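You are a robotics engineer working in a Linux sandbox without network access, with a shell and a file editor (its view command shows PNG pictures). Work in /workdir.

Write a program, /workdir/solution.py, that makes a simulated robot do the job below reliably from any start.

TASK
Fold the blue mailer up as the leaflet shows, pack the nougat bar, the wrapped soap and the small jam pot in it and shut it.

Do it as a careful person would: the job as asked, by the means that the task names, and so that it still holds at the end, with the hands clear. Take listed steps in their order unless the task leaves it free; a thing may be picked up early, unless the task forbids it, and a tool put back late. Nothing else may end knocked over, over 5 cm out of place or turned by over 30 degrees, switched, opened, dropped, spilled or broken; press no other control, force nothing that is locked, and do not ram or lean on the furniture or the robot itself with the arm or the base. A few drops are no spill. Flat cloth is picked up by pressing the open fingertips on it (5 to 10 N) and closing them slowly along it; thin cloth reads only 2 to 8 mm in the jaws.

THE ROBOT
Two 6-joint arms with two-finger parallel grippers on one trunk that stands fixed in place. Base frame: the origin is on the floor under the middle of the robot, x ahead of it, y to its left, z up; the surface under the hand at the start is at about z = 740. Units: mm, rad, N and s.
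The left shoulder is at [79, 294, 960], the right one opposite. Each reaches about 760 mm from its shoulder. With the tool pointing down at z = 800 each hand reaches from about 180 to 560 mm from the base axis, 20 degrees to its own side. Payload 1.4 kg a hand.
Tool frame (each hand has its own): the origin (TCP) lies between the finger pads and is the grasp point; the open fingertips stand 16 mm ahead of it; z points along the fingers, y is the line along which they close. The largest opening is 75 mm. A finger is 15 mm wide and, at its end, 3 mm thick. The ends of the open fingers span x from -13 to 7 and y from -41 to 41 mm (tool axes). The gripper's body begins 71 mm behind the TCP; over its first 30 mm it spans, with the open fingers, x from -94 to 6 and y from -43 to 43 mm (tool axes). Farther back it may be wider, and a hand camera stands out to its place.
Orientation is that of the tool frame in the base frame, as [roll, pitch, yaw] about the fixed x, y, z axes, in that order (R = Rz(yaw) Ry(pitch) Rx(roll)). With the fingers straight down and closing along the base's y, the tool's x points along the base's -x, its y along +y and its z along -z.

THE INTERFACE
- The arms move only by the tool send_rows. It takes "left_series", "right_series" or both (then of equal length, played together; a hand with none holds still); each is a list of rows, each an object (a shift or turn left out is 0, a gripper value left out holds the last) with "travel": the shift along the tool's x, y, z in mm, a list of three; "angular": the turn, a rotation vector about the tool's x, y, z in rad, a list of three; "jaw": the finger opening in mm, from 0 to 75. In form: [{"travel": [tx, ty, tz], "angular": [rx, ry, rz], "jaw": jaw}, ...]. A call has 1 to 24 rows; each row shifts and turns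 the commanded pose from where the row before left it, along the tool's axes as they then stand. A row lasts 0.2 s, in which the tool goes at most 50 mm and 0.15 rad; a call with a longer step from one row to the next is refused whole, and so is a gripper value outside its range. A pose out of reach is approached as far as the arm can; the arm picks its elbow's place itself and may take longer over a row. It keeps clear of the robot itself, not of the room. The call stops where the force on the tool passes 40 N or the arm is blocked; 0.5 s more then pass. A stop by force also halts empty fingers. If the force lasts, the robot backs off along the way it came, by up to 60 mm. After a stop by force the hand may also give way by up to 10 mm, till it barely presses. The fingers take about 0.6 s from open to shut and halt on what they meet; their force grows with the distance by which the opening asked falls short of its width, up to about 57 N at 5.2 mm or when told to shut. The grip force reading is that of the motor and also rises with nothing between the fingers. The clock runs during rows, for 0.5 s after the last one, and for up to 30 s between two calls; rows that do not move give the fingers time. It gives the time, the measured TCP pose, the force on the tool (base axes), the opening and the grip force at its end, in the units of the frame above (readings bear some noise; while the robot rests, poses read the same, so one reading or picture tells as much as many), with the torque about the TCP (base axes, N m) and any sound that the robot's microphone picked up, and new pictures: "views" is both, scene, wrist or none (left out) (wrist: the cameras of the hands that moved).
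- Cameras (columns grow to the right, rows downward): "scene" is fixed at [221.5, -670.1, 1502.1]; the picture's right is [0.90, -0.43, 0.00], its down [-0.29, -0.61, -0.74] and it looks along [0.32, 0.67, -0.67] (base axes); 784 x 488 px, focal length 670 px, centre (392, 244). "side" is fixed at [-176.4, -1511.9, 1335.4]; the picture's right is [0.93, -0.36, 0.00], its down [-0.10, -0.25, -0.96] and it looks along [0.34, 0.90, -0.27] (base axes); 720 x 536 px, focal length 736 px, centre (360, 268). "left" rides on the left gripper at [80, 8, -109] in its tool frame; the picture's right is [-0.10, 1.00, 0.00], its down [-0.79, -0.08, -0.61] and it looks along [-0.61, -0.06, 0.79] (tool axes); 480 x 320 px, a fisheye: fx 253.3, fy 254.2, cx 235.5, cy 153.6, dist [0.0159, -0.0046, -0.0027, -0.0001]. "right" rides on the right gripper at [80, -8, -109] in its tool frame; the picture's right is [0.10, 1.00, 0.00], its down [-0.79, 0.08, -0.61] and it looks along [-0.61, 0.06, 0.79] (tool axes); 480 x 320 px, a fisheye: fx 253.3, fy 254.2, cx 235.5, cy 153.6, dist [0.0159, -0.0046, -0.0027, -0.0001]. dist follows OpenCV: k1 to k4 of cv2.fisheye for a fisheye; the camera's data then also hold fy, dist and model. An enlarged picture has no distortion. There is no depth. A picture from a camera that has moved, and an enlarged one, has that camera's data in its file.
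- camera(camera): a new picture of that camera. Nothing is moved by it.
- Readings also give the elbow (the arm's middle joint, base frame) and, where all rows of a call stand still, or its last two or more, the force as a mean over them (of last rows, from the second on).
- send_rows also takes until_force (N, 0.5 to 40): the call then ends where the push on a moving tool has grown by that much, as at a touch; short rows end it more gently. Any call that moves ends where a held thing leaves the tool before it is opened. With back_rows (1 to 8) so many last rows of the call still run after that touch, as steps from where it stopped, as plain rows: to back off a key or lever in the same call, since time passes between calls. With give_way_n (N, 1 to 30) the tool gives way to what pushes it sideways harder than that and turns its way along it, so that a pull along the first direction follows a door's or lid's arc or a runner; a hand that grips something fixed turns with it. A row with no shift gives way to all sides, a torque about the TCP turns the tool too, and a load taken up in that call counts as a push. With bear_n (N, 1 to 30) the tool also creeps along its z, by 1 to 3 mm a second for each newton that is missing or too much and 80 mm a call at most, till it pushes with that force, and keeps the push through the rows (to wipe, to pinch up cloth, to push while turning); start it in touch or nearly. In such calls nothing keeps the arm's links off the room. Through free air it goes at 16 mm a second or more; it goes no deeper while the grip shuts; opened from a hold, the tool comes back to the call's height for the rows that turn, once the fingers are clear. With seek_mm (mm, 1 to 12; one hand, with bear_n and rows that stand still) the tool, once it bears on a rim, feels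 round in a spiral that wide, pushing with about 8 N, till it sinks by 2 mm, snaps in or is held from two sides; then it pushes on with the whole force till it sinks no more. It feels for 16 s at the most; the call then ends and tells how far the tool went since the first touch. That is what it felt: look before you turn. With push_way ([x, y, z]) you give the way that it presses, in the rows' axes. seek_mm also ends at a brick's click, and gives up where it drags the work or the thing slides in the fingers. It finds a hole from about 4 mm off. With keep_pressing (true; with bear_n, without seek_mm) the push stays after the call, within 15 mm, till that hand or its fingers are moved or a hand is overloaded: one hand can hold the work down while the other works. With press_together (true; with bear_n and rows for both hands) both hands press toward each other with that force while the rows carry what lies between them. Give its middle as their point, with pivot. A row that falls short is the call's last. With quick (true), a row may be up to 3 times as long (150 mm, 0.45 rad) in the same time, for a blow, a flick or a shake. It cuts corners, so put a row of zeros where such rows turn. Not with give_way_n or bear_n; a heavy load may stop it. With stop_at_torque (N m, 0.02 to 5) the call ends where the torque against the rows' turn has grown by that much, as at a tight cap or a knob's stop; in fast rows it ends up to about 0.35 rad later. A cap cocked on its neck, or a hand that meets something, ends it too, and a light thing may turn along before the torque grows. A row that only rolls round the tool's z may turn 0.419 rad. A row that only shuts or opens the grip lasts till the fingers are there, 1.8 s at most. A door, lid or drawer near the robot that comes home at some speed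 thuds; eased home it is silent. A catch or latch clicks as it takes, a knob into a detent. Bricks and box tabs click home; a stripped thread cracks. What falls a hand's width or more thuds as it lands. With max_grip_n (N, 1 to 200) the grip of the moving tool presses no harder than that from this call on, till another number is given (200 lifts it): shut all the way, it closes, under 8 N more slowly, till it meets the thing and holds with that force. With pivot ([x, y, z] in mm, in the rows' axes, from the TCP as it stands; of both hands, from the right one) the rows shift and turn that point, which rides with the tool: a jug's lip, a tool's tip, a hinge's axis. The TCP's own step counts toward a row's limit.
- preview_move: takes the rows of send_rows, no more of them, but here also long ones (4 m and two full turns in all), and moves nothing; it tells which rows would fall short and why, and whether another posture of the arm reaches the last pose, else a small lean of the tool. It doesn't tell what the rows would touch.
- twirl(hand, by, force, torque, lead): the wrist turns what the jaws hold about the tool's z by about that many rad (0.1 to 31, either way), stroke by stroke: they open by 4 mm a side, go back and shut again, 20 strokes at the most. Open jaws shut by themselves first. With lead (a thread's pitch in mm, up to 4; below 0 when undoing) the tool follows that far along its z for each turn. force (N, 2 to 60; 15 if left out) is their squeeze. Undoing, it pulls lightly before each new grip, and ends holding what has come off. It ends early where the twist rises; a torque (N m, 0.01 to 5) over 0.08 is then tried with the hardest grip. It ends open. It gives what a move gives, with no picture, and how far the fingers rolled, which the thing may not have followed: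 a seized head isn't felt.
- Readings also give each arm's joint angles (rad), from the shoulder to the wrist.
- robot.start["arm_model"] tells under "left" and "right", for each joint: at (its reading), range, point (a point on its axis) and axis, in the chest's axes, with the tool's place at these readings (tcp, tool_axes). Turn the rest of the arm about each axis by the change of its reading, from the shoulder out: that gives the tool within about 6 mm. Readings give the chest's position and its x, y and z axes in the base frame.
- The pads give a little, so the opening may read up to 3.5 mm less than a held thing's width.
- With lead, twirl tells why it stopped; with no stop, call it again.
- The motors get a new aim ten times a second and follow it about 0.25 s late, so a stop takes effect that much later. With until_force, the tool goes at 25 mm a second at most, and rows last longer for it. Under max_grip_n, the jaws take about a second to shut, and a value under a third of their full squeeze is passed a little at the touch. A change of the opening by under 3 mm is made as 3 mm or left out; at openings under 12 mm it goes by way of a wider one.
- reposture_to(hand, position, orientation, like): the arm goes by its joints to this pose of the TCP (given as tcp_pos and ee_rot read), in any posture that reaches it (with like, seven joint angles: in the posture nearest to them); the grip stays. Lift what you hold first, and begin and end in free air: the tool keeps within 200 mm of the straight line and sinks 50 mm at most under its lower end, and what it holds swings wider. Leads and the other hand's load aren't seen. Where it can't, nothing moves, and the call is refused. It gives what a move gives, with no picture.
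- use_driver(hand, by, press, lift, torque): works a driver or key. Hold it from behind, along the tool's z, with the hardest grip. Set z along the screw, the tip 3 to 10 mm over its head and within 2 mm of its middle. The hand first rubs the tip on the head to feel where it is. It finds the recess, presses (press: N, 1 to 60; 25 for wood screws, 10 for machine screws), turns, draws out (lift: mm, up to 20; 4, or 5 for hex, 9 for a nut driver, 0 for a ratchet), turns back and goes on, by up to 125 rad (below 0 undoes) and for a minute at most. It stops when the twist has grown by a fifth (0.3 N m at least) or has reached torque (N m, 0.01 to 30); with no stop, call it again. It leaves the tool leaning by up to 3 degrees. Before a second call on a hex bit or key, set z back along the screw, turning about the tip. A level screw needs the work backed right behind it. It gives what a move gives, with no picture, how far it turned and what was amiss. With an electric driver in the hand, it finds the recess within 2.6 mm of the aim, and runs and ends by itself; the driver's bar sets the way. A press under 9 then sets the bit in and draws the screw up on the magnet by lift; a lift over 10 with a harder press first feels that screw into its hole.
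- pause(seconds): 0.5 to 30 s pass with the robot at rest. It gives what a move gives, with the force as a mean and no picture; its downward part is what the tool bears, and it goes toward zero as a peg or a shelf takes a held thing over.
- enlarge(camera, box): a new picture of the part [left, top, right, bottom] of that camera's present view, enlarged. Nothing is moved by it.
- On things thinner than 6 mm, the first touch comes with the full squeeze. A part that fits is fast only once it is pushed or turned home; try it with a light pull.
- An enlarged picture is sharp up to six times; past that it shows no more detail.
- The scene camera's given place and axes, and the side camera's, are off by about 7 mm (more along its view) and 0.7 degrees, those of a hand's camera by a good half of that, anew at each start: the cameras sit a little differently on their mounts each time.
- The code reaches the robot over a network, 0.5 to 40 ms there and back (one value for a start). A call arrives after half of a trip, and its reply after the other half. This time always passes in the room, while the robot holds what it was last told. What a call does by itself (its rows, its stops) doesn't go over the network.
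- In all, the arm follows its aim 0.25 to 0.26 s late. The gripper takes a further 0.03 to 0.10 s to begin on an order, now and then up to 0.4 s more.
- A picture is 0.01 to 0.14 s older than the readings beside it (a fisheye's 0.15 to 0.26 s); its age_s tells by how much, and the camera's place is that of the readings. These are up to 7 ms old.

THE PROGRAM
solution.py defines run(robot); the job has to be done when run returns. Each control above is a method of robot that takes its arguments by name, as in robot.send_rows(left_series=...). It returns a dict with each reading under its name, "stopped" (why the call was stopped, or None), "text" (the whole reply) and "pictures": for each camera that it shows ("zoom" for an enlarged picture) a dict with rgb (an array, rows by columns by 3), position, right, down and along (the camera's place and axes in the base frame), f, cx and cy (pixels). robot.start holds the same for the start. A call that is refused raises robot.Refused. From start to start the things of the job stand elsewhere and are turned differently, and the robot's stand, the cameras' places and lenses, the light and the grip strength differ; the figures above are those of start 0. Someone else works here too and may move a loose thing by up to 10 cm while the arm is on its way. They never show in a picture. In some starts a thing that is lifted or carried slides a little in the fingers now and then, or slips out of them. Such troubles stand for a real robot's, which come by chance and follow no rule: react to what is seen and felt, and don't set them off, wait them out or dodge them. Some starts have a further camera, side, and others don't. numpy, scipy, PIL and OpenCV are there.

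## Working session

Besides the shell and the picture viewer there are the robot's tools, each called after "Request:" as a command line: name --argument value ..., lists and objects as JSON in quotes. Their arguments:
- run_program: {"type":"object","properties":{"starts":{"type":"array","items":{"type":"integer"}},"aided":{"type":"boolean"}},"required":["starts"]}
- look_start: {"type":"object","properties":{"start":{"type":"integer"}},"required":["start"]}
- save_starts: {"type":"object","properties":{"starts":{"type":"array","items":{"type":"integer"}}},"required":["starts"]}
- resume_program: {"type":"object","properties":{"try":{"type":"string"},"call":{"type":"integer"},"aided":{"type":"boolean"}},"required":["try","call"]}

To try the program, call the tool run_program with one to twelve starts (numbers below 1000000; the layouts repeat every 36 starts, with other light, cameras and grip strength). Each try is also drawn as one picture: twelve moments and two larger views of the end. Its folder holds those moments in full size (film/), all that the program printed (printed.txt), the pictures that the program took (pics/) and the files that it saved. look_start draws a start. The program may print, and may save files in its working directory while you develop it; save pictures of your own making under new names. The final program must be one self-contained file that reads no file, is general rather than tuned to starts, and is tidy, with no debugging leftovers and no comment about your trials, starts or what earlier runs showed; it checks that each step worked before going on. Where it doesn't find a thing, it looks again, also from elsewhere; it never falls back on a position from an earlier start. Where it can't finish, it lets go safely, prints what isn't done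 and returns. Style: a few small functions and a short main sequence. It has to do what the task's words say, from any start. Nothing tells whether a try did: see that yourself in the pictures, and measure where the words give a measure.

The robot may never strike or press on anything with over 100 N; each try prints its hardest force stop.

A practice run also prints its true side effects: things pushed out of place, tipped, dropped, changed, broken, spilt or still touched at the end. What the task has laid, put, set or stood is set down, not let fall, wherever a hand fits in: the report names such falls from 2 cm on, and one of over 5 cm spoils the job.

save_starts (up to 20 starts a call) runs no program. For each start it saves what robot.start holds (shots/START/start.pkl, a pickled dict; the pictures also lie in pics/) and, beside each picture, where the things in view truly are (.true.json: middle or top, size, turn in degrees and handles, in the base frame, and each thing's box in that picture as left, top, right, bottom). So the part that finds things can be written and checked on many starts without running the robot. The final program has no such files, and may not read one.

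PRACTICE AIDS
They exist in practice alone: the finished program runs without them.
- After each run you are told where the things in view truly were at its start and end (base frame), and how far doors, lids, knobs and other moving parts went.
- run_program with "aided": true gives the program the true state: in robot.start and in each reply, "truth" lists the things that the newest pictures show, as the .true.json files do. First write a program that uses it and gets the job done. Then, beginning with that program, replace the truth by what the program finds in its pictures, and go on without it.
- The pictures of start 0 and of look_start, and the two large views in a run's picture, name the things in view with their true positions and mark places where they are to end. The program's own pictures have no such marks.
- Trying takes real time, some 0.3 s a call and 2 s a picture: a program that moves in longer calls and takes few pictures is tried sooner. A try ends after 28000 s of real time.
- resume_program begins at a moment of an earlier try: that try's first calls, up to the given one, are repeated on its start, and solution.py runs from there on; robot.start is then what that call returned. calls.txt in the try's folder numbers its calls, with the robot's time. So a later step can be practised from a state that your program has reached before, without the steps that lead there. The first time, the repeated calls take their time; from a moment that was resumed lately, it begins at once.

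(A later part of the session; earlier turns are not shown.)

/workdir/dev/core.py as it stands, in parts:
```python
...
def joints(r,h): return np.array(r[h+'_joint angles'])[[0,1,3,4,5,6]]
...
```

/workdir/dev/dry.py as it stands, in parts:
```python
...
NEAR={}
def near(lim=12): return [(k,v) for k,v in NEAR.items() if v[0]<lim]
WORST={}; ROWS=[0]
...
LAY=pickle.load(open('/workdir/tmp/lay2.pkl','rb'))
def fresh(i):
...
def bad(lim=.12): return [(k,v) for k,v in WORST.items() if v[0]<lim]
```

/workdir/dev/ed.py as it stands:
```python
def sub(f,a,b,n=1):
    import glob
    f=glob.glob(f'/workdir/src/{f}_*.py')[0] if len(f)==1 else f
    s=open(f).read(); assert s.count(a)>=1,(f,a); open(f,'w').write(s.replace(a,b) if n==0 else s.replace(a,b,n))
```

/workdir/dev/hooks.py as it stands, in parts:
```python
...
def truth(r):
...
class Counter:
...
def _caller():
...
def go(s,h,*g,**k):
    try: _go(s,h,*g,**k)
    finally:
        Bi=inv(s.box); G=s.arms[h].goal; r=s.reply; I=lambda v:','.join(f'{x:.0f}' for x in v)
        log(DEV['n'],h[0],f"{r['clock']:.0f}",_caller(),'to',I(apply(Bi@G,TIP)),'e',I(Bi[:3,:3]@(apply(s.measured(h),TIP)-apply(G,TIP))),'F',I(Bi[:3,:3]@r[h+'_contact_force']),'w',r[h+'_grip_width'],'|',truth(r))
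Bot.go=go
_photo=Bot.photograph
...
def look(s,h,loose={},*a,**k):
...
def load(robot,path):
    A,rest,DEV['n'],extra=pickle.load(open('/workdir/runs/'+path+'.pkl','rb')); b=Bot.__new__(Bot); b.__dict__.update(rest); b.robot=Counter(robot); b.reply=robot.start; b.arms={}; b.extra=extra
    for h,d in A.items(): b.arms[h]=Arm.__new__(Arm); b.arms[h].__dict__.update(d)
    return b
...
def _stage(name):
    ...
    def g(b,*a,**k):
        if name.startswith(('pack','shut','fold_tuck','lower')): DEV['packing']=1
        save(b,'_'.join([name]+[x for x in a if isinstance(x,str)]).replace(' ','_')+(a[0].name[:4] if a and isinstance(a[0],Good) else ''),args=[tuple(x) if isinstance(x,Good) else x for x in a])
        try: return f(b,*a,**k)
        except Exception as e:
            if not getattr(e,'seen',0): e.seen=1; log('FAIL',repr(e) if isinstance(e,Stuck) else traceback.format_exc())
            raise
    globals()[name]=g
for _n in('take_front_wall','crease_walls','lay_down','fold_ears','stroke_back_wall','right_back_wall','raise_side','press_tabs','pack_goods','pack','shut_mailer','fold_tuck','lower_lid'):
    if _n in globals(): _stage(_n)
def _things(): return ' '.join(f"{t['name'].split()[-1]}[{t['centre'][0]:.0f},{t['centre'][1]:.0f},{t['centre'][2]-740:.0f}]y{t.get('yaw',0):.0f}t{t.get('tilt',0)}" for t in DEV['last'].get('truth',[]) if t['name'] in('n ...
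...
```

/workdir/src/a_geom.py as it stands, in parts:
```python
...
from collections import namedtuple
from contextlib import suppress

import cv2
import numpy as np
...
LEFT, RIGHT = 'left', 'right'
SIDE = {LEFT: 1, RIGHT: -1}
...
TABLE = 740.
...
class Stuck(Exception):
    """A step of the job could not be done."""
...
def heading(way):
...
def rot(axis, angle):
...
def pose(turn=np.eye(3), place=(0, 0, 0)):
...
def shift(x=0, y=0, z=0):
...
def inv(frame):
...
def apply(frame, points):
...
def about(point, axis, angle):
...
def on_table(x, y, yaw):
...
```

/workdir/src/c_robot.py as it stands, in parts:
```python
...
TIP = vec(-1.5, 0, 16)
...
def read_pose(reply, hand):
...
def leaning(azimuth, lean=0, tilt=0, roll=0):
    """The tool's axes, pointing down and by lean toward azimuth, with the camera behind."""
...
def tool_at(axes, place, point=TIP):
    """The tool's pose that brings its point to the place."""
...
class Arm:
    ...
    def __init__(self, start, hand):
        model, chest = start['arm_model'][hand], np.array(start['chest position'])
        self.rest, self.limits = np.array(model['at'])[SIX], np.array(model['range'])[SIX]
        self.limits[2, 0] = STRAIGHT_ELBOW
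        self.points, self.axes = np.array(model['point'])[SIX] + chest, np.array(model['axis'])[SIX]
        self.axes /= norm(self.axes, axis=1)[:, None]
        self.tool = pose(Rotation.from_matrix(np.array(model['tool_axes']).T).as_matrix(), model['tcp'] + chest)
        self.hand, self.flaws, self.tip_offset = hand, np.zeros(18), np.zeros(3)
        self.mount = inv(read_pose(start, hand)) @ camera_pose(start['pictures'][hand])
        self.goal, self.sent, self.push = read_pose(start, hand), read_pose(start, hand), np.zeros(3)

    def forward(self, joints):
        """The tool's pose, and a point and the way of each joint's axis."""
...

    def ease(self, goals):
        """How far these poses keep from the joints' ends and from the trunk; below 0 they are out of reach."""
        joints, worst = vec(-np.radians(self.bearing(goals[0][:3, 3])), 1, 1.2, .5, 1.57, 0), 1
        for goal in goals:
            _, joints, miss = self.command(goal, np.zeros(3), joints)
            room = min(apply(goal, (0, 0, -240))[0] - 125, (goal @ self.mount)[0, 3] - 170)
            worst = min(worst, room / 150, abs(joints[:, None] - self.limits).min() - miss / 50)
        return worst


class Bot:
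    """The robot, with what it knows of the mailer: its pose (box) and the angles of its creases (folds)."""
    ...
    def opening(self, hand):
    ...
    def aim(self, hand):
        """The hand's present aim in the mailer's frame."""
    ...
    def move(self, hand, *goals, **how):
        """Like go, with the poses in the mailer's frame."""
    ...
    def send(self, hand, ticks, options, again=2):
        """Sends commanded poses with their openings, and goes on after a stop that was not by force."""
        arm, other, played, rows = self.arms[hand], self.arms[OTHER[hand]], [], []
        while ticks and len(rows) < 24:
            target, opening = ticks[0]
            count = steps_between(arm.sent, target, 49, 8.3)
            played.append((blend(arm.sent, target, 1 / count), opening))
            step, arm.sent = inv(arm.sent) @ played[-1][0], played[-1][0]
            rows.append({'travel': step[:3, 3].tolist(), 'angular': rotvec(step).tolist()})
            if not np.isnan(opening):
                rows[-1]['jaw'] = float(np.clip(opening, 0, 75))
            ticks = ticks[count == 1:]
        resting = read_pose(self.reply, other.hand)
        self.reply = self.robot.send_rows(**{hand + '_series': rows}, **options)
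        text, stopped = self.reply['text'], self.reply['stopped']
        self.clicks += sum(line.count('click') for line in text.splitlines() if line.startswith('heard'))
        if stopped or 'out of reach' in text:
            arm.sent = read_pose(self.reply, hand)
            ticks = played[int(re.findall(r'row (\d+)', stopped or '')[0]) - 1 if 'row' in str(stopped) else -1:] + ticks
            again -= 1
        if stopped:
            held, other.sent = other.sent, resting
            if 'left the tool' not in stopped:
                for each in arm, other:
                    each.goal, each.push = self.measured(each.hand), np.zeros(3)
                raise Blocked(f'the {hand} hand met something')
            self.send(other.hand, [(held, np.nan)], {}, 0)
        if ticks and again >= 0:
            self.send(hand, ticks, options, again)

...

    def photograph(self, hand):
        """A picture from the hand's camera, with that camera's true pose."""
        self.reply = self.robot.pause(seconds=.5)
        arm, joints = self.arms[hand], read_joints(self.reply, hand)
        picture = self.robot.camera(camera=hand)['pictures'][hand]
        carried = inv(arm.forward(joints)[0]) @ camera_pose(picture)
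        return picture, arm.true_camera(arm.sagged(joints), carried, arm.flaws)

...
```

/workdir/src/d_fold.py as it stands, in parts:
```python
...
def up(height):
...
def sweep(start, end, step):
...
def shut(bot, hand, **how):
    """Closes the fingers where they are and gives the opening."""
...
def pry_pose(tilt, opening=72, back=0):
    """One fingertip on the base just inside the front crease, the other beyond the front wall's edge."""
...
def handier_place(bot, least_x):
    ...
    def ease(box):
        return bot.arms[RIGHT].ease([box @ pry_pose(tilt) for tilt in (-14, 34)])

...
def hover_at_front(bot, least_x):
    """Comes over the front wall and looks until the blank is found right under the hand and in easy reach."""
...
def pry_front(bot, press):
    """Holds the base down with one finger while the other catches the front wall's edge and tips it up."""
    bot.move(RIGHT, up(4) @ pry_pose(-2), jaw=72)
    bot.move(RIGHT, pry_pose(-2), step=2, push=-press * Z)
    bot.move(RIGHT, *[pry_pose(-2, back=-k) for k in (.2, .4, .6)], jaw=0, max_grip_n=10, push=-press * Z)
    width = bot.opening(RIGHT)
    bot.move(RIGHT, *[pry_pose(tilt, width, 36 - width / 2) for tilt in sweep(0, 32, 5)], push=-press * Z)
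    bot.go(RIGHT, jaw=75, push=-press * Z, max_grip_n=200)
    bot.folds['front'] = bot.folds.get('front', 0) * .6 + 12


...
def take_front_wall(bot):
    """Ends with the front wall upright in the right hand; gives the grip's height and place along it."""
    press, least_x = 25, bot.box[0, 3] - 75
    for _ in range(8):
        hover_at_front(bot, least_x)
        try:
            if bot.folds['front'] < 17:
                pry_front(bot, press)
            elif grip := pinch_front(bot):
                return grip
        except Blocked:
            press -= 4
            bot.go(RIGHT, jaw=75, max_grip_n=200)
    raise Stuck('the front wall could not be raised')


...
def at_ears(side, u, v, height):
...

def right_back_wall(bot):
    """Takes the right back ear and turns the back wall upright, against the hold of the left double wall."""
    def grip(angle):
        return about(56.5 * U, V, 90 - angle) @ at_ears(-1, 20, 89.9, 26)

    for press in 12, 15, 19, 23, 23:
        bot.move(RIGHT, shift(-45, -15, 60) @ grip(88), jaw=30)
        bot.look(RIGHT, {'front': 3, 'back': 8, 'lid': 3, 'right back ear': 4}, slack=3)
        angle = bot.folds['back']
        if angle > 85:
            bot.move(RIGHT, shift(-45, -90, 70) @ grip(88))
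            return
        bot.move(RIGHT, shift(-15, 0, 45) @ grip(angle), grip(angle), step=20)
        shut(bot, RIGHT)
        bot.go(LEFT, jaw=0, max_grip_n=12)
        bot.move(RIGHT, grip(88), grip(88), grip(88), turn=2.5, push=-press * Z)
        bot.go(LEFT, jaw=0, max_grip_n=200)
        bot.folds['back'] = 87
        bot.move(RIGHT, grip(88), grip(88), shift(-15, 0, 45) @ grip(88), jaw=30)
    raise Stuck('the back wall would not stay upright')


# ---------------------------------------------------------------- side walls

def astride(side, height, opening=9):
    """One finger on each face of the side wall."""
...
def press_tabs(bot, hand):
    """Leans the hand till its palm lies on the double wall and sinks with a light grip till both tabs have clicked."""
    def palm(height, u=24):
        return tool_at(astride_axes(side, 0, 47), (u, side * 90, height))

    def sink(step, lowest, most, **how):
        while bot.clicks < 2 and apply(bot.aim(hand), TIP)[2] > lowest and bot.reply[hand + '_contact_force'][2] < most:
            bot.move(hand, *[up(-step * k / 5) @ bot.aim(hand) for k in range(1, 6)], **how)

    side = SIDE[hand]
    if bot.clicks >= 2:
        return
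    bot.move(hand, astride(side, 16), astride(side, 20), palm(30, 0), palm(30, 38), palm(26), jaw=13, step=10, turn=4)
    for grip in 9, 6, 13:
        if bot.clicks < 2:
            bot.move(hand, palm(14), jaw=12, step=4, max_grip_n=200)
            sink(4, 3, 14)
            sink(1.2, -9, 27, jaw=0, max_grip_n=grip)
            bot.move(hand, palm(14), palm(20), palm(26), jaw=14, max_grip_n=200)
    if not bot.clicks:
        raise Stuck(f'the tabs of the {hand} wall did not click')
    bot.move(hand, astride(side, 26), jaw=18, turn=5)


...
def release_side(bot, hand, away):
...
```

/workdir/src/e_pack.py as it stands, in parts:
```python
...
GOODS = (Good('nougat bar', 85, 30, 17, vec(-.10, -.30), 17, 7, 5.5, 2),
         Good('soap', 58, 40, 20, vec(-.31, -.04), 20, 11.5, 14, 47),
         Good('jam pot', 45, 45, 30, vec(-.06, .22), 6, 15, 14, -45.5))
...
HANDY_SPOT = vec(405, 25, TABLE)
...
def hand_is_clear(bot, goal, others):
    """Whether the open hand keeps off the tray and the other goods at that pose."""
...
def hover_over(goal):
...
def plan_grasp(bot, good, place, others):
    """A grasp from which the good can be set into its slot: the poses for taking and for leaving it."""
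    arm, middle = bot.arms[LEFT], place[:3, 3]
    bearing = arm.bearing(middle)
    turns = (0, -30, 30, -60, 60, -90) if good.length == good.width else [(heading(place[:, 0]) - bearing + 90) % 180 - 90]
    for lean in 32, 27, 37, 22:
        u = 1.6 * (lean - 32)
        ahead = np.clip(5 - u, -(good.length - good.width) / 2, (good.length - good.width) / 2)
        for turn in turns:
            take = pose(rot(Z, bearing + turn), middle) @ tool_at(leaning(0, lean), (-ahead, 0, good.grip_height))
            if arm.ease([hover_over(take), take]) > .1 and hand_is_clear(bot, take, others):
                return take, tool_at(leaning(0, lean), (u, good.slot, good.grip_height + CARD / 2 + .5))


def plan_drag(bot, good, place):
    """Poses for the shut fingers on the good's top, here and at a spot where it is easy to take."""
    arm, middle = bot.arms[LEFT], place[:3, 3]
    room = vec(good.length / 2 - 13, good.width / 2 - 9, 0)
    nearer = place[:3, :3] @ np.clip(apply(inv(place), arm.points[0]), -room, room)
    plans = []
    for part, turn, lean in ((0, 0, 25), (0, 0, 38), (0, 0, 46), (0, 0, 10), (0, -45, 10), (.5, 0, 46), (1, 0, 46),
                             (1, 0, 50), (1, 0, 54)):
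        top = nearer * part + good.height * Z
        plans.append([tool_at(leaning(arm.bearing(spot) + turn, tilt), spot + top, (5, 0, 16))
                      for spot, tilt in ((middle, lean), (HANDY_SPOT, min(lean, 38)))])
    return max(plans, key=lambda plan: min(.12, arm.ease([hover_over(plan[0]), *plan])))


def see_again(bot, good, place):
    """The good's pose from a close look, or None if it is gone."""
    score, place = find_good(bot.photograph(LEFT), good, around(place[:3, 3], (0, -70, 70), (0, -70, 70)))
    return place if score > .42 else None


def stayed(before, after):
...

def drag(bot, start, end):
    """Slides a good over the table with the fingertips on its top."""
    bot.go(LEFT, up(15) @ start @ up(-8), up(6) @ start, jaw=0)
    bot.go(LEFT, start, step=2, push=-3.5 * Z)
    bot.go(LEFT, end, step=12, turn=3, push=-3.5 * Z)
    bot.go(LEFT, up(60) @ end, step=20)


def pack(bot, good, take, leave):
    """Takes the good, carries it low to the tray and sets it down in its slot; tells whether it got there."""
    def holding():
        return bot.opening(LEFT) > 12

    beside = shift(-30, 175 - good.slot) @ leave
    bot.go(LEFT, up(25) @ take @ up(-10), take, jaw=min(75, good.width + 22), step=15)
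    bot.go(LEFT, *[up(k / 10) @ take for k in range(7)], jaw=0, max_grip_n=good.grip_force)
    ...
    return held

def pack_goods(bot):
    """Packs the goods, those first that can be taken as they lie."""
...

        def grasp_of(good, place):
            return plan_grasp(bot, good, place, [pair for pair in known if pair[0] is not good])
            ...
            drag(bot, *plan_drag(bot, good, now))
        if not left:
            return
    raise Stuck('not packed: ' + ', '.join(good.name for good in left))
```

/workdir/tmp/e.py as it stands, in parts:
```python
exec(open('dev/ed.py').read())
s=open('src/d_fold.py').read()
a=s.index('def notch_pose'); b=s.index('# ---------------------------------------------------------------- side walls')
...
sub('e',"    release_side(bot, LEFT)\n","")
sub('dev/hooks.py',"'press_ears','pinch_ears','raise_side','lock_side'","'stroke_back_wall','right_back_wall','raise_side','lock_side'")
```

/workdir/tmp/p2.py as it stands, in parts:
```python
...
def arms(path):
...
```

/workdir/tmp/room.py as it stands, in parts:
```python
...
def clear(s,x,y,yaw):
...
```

View /workdir/tmp/a.png

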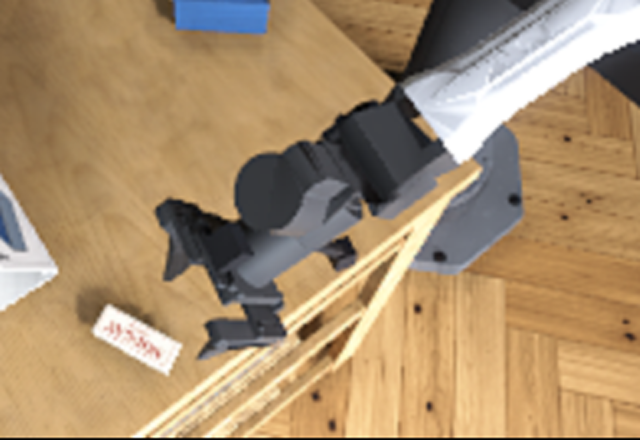

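```bash
cd /workdir && cp -r src old/src075 && python3 - <<'E'
exec(open('dev/ed.py').read())
# --- resync
sub('c',"""        self.goal, self.sent, self.push = read_pose(start, hand), read_pose(start, hand), np.zeros(3)
""","""        self.goal, self.sent, self.push = read_pose(start, hand), read_pose(start, hand), np.zeros(3)
        self.adrift = False
""")
sub('c',"""            arm.sent = read_pose(self.reply, hand)
""","""            arm.sent, arm.adrift = read_pose(self.reply, hand), True
""")
sub('c',"""            held, other.sent = other.sent, resting
""","""            held, other.sent, other.adrift = other.sent, resting, True
""")
sub('c',"""    def photograph(self, hand):
        \"\"\"A picture from the hand's camera, with that camera's true pose.\"\"\"
""","""    def settle(self, hand):
        \"\"\"After a stop the commanded pose is known only roughly; in free air this sets it anew.\"\"\"
        arm = self.arms[hand]
        if arm.adrift and not arm.push.any():
            with suppress(self.robot.Refused):
                self.reply = self.robot.reposture_to(
                    hand=hand, position=arm.sent[:3, 3].tolist(), like=list(self.reply[hand + '_joint angles']),
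                    orientation=Rotation.from_matrix(arm.sent[:3, :3]).as_euler('xyz').tolist())
                arm.adrift = False

    def photograph(self, hand):
        \"\"\"A picture from the hand's camera, with that camera's true pose.\"\"\"
        self.settle(hand)
""")
sub('c',"def ease(self, goals):","def ease(self, goals, least_elbow=0):")
sub('c',"worst = min(worst, room / 150, abs(","worst = min(worst, room / 150, joints[2] - least_elbow, abs(")
# --- pry
sub('d',"for tilt in (-14, 34)])","for tilt in (-14, 34)], least_elbow=.95)")
sub('d',"""    bot.move(RIGHT, pry_pose(-2), step=2, push=-press * Z)
    bot.move(RIGHT, *[pry_pose(-2, back=-k) for k in (.2, .4, .6)], jaw=0, max_grip_n=10, push=-press * Z)
    width = bot.opening(RIGHT)
    bot.move(RIGHT, *[pry_pose(tilt, width, 36 - width / 2) for tilt in sweep(0, 32, 5)], push=-press * Z)
    bot.go(RIGHT, jaw=75, push=-press * Z, max_grip_n=200)
""","""    bot.move(RIGHT, pry_pose(-2), step=2, push=-8 * Z)
    bot.move(RIGHT, *[pry_pose(-2)] * 3, push=-press * Z)
    bot.move(RIGHT, *[pry_pose(-2, back=-k) for k in (.2, .4, .6)], jaw=0, max_grip_n=10, push=-press * Z)
    width = bot.opening(RIGHT)
    bot.move(RIGHT, *[pry_pose(tilt, width, 36 - width / 2) for tilt in sweep(0, 32, 4)], push=(2 - press) * Z)
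    bot.go(RIGHT, jaw=75, push=(2 - press) * Z, max_grip_n=200)
""")
sub('d',"""    for _ in range(8):
        hover_at_front(bot, least_x)
        try:
""","""    for _ in range(12):
        try:
            hover_at_front(bot, least_x)
""")
sub('d',"""            press -= 4
            bot.go(RIGHT, jaw=75, max_grip_n=200)
""","""            press = max(19, press - 2)
            bot.go(RIGHT, jaw=75, max_grip_n=200)
            bot.go(RIGHT, up(25) @ bot.arms[RIGHT].goal)
""")
# --- walls
s=open('src/d_fold.py').read()
a=s.index('def right_back_wall'); b=s.index('# ---------------------------------------------------------------- side walls')
s=s[:a]+'''def right_walls(bot):
    """Takes the right ears and turns the back and front walls upright, against the hold of the left double wall."""
    def grip(wall, angle):
        way, u = (1, 20) if wall == 'back' else (-1, -11)
        return about(way * 56.5 * U, way * V, 90 - angle) @ at_ears(-1, u, 89.9, 26)

    presses, hover = {wall: [12, 15, 19, 19, 22, 22] for wall in ('back', 'front')}, shift(-45, -15, 60) @ grip('back', 88)
    while all(presses.values()):
        bot.move(RIGHT, hover, jaw=30)
        bot.look(RIGHT, {'front': 8, 'back': 8, 'lid': 3, 'right back ear': 4}, slack=3)
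        wall = min(presses, key=bot.folds.get)
        angle = bot.folds[wall]
        if angle > 85:
            bot.move(RIGHT, shift(0, -75, 10) @ hover)
            return
        bot.move(RIGHT, shift(-15, 0, 45) @ grip(wall, angle), grip(wall, angle), step=20)
        shut(bot, RIGHT)
        bot.go(LEFT, jaw=0, max_grip_n=12)
        bot.move(RIGHT, *[grip(wall, 88)] * 3, turn=2.5, push=-presses[wall].pop(0) * Z)
        bot.go(LEFT, jaw=0, max_grip_n=200)
        bot.folds[wall] = 87
        bot.move(RIGHT, grip(wall, 88), grip(wall, 88), shift(-15, 0, 45) @ grip(wall, 88), jaw=30)
    raise Stuck('the walls would not stay upright')


'''+s[b:]
s=s.replace('right_back_wall(bot)','right_walls(bot)')
a=s.index('    def sink(step, lowest'); b=s.index("    if not bot.clicks:\n        raise")
s=s[:a]+'''    def creep(height, **how):
        if bot.clicks < 2:
            bot.move(hand, *[up(height * k / 4) @ bot.aim(hand) for k in range(1, 5)], **how)

    def sink(step, lowest, most, **how):
        while bot.clicks < 2 and apply(bot.aim(hand), TIP)[2] > lowest and bot.reply[hand + '_contact_force'][2] < most:
            creep(-step, **how)

    side = SIDE[hand]
    if bot.clicks >= 2:
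        return
    bot.move(hand, astride(side, 16), astride(side, 20), palm(30, 0), palm(30, 38), palm(26), jaw=13, step=10, turn=4)
    for grip in 9, 12, 6, 9:
        if bot.clicks < 2:
            bot.move(hand, palm(14), jaw=12, step=4, max_grip_n=200)
            sink(2.5, 3, 14)
            creep(2, jaw=0, max_grip_n=grip)
            sink(1.5, -9, 27, jaw=0, max_grip_n=grip)
            bot.move(hand, palm(14), palm(20), palm(26), jaw=14, max_grip_n=200)
'''+s[b:]
open('src/d_fold.py','w').write(s)
# --- drag
s=open('src/e_pack.py').read()
a=s.index('def plan_drag'); b=s.index('def see_again')
s=s[:a]+'''def plan_drag(bot, good, place, others):
    """For a good that can't be packed as it lies: a grasp, if need be askew and by its near end, and its goal."""
    arm, middle, plans = bot.arms[LEFT], place[:3, 3], []
    bearing = arm.bearing(middle)
    for axis, depth, width in (0, good.length, good.width), (1, good.width, good.length):
        angle = (heading(place[:, axis]) - bearing + 90) % 180 - 90 if depth != width else 0
        bites = (25, 18, 13) if depth != width else (depth / 2 + 7,)
        for most, bite, lean in product((90, 45, 30, 20, 12), bites, (10, 25, 37, 42, 47, 51, 54)):
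            turn = np.clip(angle, -most, most)
            roll = np.clip(1.5 * (angle - turn), -20, 20)
            cost = abs(angle - turn) / 10 + (25 - bite) / 6 + abs(lean - 25) / 30 + max(0, lean - 47) / 5
            tip = middle + rot(Z, bearing + angle) @ U * (bite - depth / 2) + .45 * good.height * Z
            if width < 60:
                plans.append((cost, tool_at(leaning(bearing + turn, lean, roll=roll), tip),
                              tool_at(leaning(arm.bearing(HANDY_SPOT), lean, roll=roll), HANDY_SPOT + tip[2] * Z - TABLE * Z)))
    plans = [plan[1:] for plan in sorted(plans, key=lambda plan: plan[0]) if hand_is_clear(bot, plan[1], others)]
    return next((plan for plan in plans if arm.ease([hover_over(plan[0]), *plan]) > .03), None)


'''+s[b:]
a=s.index('def drag('); b=s.index('def pack(')
s=s[:a]+'''def drag(bot, good, start, end):
    """Takes hold of the good and slides it over the table."""
    bot.go(LEFT, up(20) @ start @ up(-15), start, jaw=75, step=10)
    bot.go(LEFT, *[up(k / 5) @ start for k in range(7)], jaw=0, max_grip_n=good.grip_force)
    if bot.opening(LEFT) > 12:
        bot.go(LEFT, up(2) @ end, step=15, turn=3)
    bot.go(LEFT, jaw=75)
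    bot.go(LEFT, hover_over(bot.arms[LEFT].goal), step=15, max_grip_n=200)


'''+s[b:]
a=s.index("        def grasp_of(good, place):"); b=s.index("        if not left:\n            return")
s=s[:a]+'''        def plan(planner, good, place):
            return planner(bot, good, place, [pair for pair in known if pair[0] is not good])

        planner, good, place, poses = next(((planner, *pair, poses) for planner in (plan_grasp, plan_drag) for pair in known
                                            if (poses := plan(planner, *pair))), [None] * 4)
        if not poses:
            places.clear()
            continue
        bot.go(LEFT, hover_over(poses[0]), jaw=75, max_grip_n=200)
        del places[good.name]
        now = see_again(bot, good, place)
        if now is not None and not stayed(place, now):
            places[good.name] = now
        elif now is not None and planner is plan_drag:
            drag(bot, good, *(plan(planner, good, now) or poses))
        elif now is not None and pack(bot, good, *(plan(planner, good, now) or poses)):
            left = [other for other in left if other is not good]
'''+s[b:]
s=s.replace("ahead = np.clip(5 - u, -(good.length - good.width) / 2, (good.length - good.width) / 2)","ahead = np.clip(8 - u, -(good.length - good.width) / 2, (good.length - good.width) / 2) - 3")
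open('src/e_pack.py','w').write(s)
sub('a',"from contextlib import suppress\n","from contextlib import suppress\nfrom itertools import product\n")
sub('dev/hooks.py',"'right_back_wall'","'right_walls','drag'")
sub('dev/hooks.py','"sink",','"sink","creep",')
sub('dev/hooks.py',"""'w',r[h+'_grip_width'],""","""'w',r[h+'_grip_width'],f"g{r[h+'_gripper_force']:.0f}",""")
sub('dev/hooks.py',"""name.startswith(('pack',""","""name.startswith(('pack','drag',""")
sub('dev/hooks.py',"""b.arms[h].__dict__.update(d)""","""b.arms[h].adrift=False; b.arms[h].__dict__.update(d)""")
sub('dev/hooks.py',"""'|',truth(r))
Bot.go""","""'|',(_things() if DEV.get('packing') and _caller() in('pack','drag','pack_goods') else truth(r)))
Bot.go""")
E
cat > tmp/d4.py <<'E'
exec(open('/workdir/dev/dry.py').read())
import time
N={'nougat bar':'nougat bar','soap':'wrapped soap','jam pot':'small jam pot'}
Bot.photograph=lambda s,h:None
_drag,_pack=drag,pack
def drag(b,g,s,e):
    _drag(b,g,s,e); P=TRUE[g.name]; a=b.arms[LEFT]; TRUE[g.name]=e@inv(s)@P; TRUE[g.name]=pose(rot(Z,heading(TRUE[g.name][:,0])),(*TRUE[g.name][:2,3],TABLE))
    q=apply(inv(P)@s,TIP); OUT.append('DRAG '+g.name[:4]+f' lean{np.degrees(np.arccos(-s[2,2])):.0f} at{q[0]:.0f},{q[1]:.0f} m{(heading((inv(P)@s)[:,1])+45)%90-45:.0f} cam{(s@a.mount)[2,3]-740:.0f}')
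def pack(b,g,t,l): OUT.append(g.name[:4]+f' {np.degrees(np.arccos(-t[2,2])):.0f}'); return _pack(b,g,t,l)
def find_good(sight,g,m): return (.7 if len(m)==9 else .5),TRUE[g.name]
for i in map(int,sys.argv[1:] or range(36)):
    t=time.time(); b=fresh(i); b.box=on_table(395,-185,-40); b.folds={'front':89,'back':89,**{f'{h} {n}':90 for h in SIDE for n in('front ear','back ear','outer','top','inner')}}
    b.move(LEFT,astride(1,150)); b.move(LEFT,astride(1,24)); WORST.clear(); NEAR.clear(); release_side(b,LEFT,(-20,120,130))
    TRUE={g.name:pose(rot(Z,LAY[i][N[g.name]][1]),(*LAY[i][N[g.name]][0][:2],TABLE)) for g in GOODS}; OUT=[]
    try: pack_goods(b)
    except Stuck as e: OUT=OUT[:5]+[str(e)]
    if len(OUT)!=3 or bad(.03) or near(3) or 'not' in OUT[-1]: print(i,OUT,[(k[0],k[1],float(v[0]),v[1]) for k,v in bad(.03)],[(k[1],*v) for k,v in near(3)],round(time.time()-t))
E
nproc; (for g in "0 1 2 3 4 5 6 7 8" "9 10 11 12 13 14 15 16 17" "18 19 20 21 22 23 24 25 26" "27 28 29 30 31 32 33 34 35"; do OMP_NUM_THREADS=1 python3 tmp/d4.py $g & done; wait) 2>&1 | sort -n
```

```text
2
6 ['jam  32', 'soap 32', 'DRAG noug lean37 at-17,-0 m0 cam59', 'DRAG noug lean37 at-18,-0 m0 cam59', 'DRAG noug lean37 at-17,-0 m0 cam59', 'not packed: nougat bar'] [] [] 12
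8 ['noug 32', 'jam  37', 'DRAG soap lean47 at4,0 m-0 cam36', 'soap 32'] [] [] 9
9 ['jam  32', 'noug 32', 'DRAG soap lean10 at0,-5 m0 cam119', 'soap 32'] [] [] 4
10 ['jam  32', 'soap 32', 'DRAG noug lean54 at24,-0 m29 cam22', 'noug 32'] [] [] 21
11 ['noug 32', 'jam  32', 'DRAG soap lean47 at-0,-5 m-0 cam35', 'soap 32'] [] [] 7
12 ['jam  32', 'soap 32', 'DRAG noug lean42 at18,-0 m0 cam47', 'DRAG noug lean37 at17,0 m-0 cam59', 'DRAG noug lean37 at17,-0 m0 cam59', 'not packed: nougat bar'] [] [] 10
17 ['jam  32', 'noug 32', 'DRAG soap lean51 at-0,-5 m-0 cam24', 'soap 32'] [] [] 7
23 ['jam  32', 'DRAG noug lean42 at-18,0 m0 cam47', 'DRAG noug lean37 at-17,-0 m0 cam59', 'DRAG noug lean37 at-18,-0 m0 cam59', 'DRAG noug lean37 at-17,-0 m0 cam59', 'not packed: nougat bar, soap'] [] [] 17
24 ['jam  32', 'DRAG soap lean25 at0,-5 m0 cam89', 'soap 32', 'DRAG noug lean54 at18,0 m12 cam22', 'noug 32'] [] [] 15
26 ['soap 32', 'jam  32', 'DRAG noug lean37 at18,0 m0 cam59', 'DRAG noug lean37 at17,0 m0 cam59', 'DRAG noug lean37 at17,-0 m0 cam59', 'not packed: nougat bar'] [] [] 8
28 ['jam  32', 'noug 32', 'DRAG soap lean47 at-4,0 m7 cam41', 'soap 32'] [] [] 18
29 ['soap 32', 'jam  32', 'DRAG noug lean47 at17,0 m0 cam35', 'noug 22'] [] [] 11
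33 ['jam  32', 'noug 32', 'DRAG soap lean37 at0,-5 m-0 cam60', 'soap 32'] [] [] 4
34 ['jam  32', 'DRAG noug lean25 at18,0 m0 cam87', 'DRAG noug lean37 at18,0 m0 cam59', 'DRAG noug lean37 at17,-0 m0 cam59', 'DRAG noug lean37 at18,0 m0 cam59', 'not packed: nougat bar, soap'] [] [] 11
35 ['soap 32', 'jam  32', 'DRAG noug lean54 at-17,-0 m19 cam21', 'noug 32'] [] [] 8
```

```bash
cd /workdir && ls src dev tmp | head -100 && wc -l src/*.py
```

```text
dev:
base0.py
bot.py
bot0.py
calib1.py
calib2.py
calib3.py
calib4.py
chk.py
core.py
dry.py
ed.py
help.py
hooks.py
lg.sh
mk.sh
ops.py
ops2.py
sheet.py
vis.py

src:
a_geom.py
b_vision.py
c_robot.py
d_fold.py
e_pack.py
f_close.py
g_main.py

tmp:
a.png
air.py
b.png
body.py
body2.py
c1.py
cal1.pkl
cal14.pkl
cal25.pkl
d1.py
d2.py
d3.py
d4.py
d5.py
d6.py
d7.py
e.py
exp1.txt
f1.py
fing.py
g1.py
geo.py
k.py
l1.py
lay.pkl
lay.py
lay2.pkl
lay2.py
m0.png
m1.png
m2.png
mont.py
p2.py
pry.py
r.py
r1.py
rect.py
room.py
run.py
s1.py
s2.py
t1.txt
tops.py
v1.py
w1.py
w2.py
w3.py
z1.py
z2.py
  178 src/a_geom.py
  191 src/b_vision.py
  318 src/c_robot.py
  423 src/d_fold.py
  194 src/e_pack.py
   88 src/f_close.py
   26 src/g_main.py
 1418 total
```

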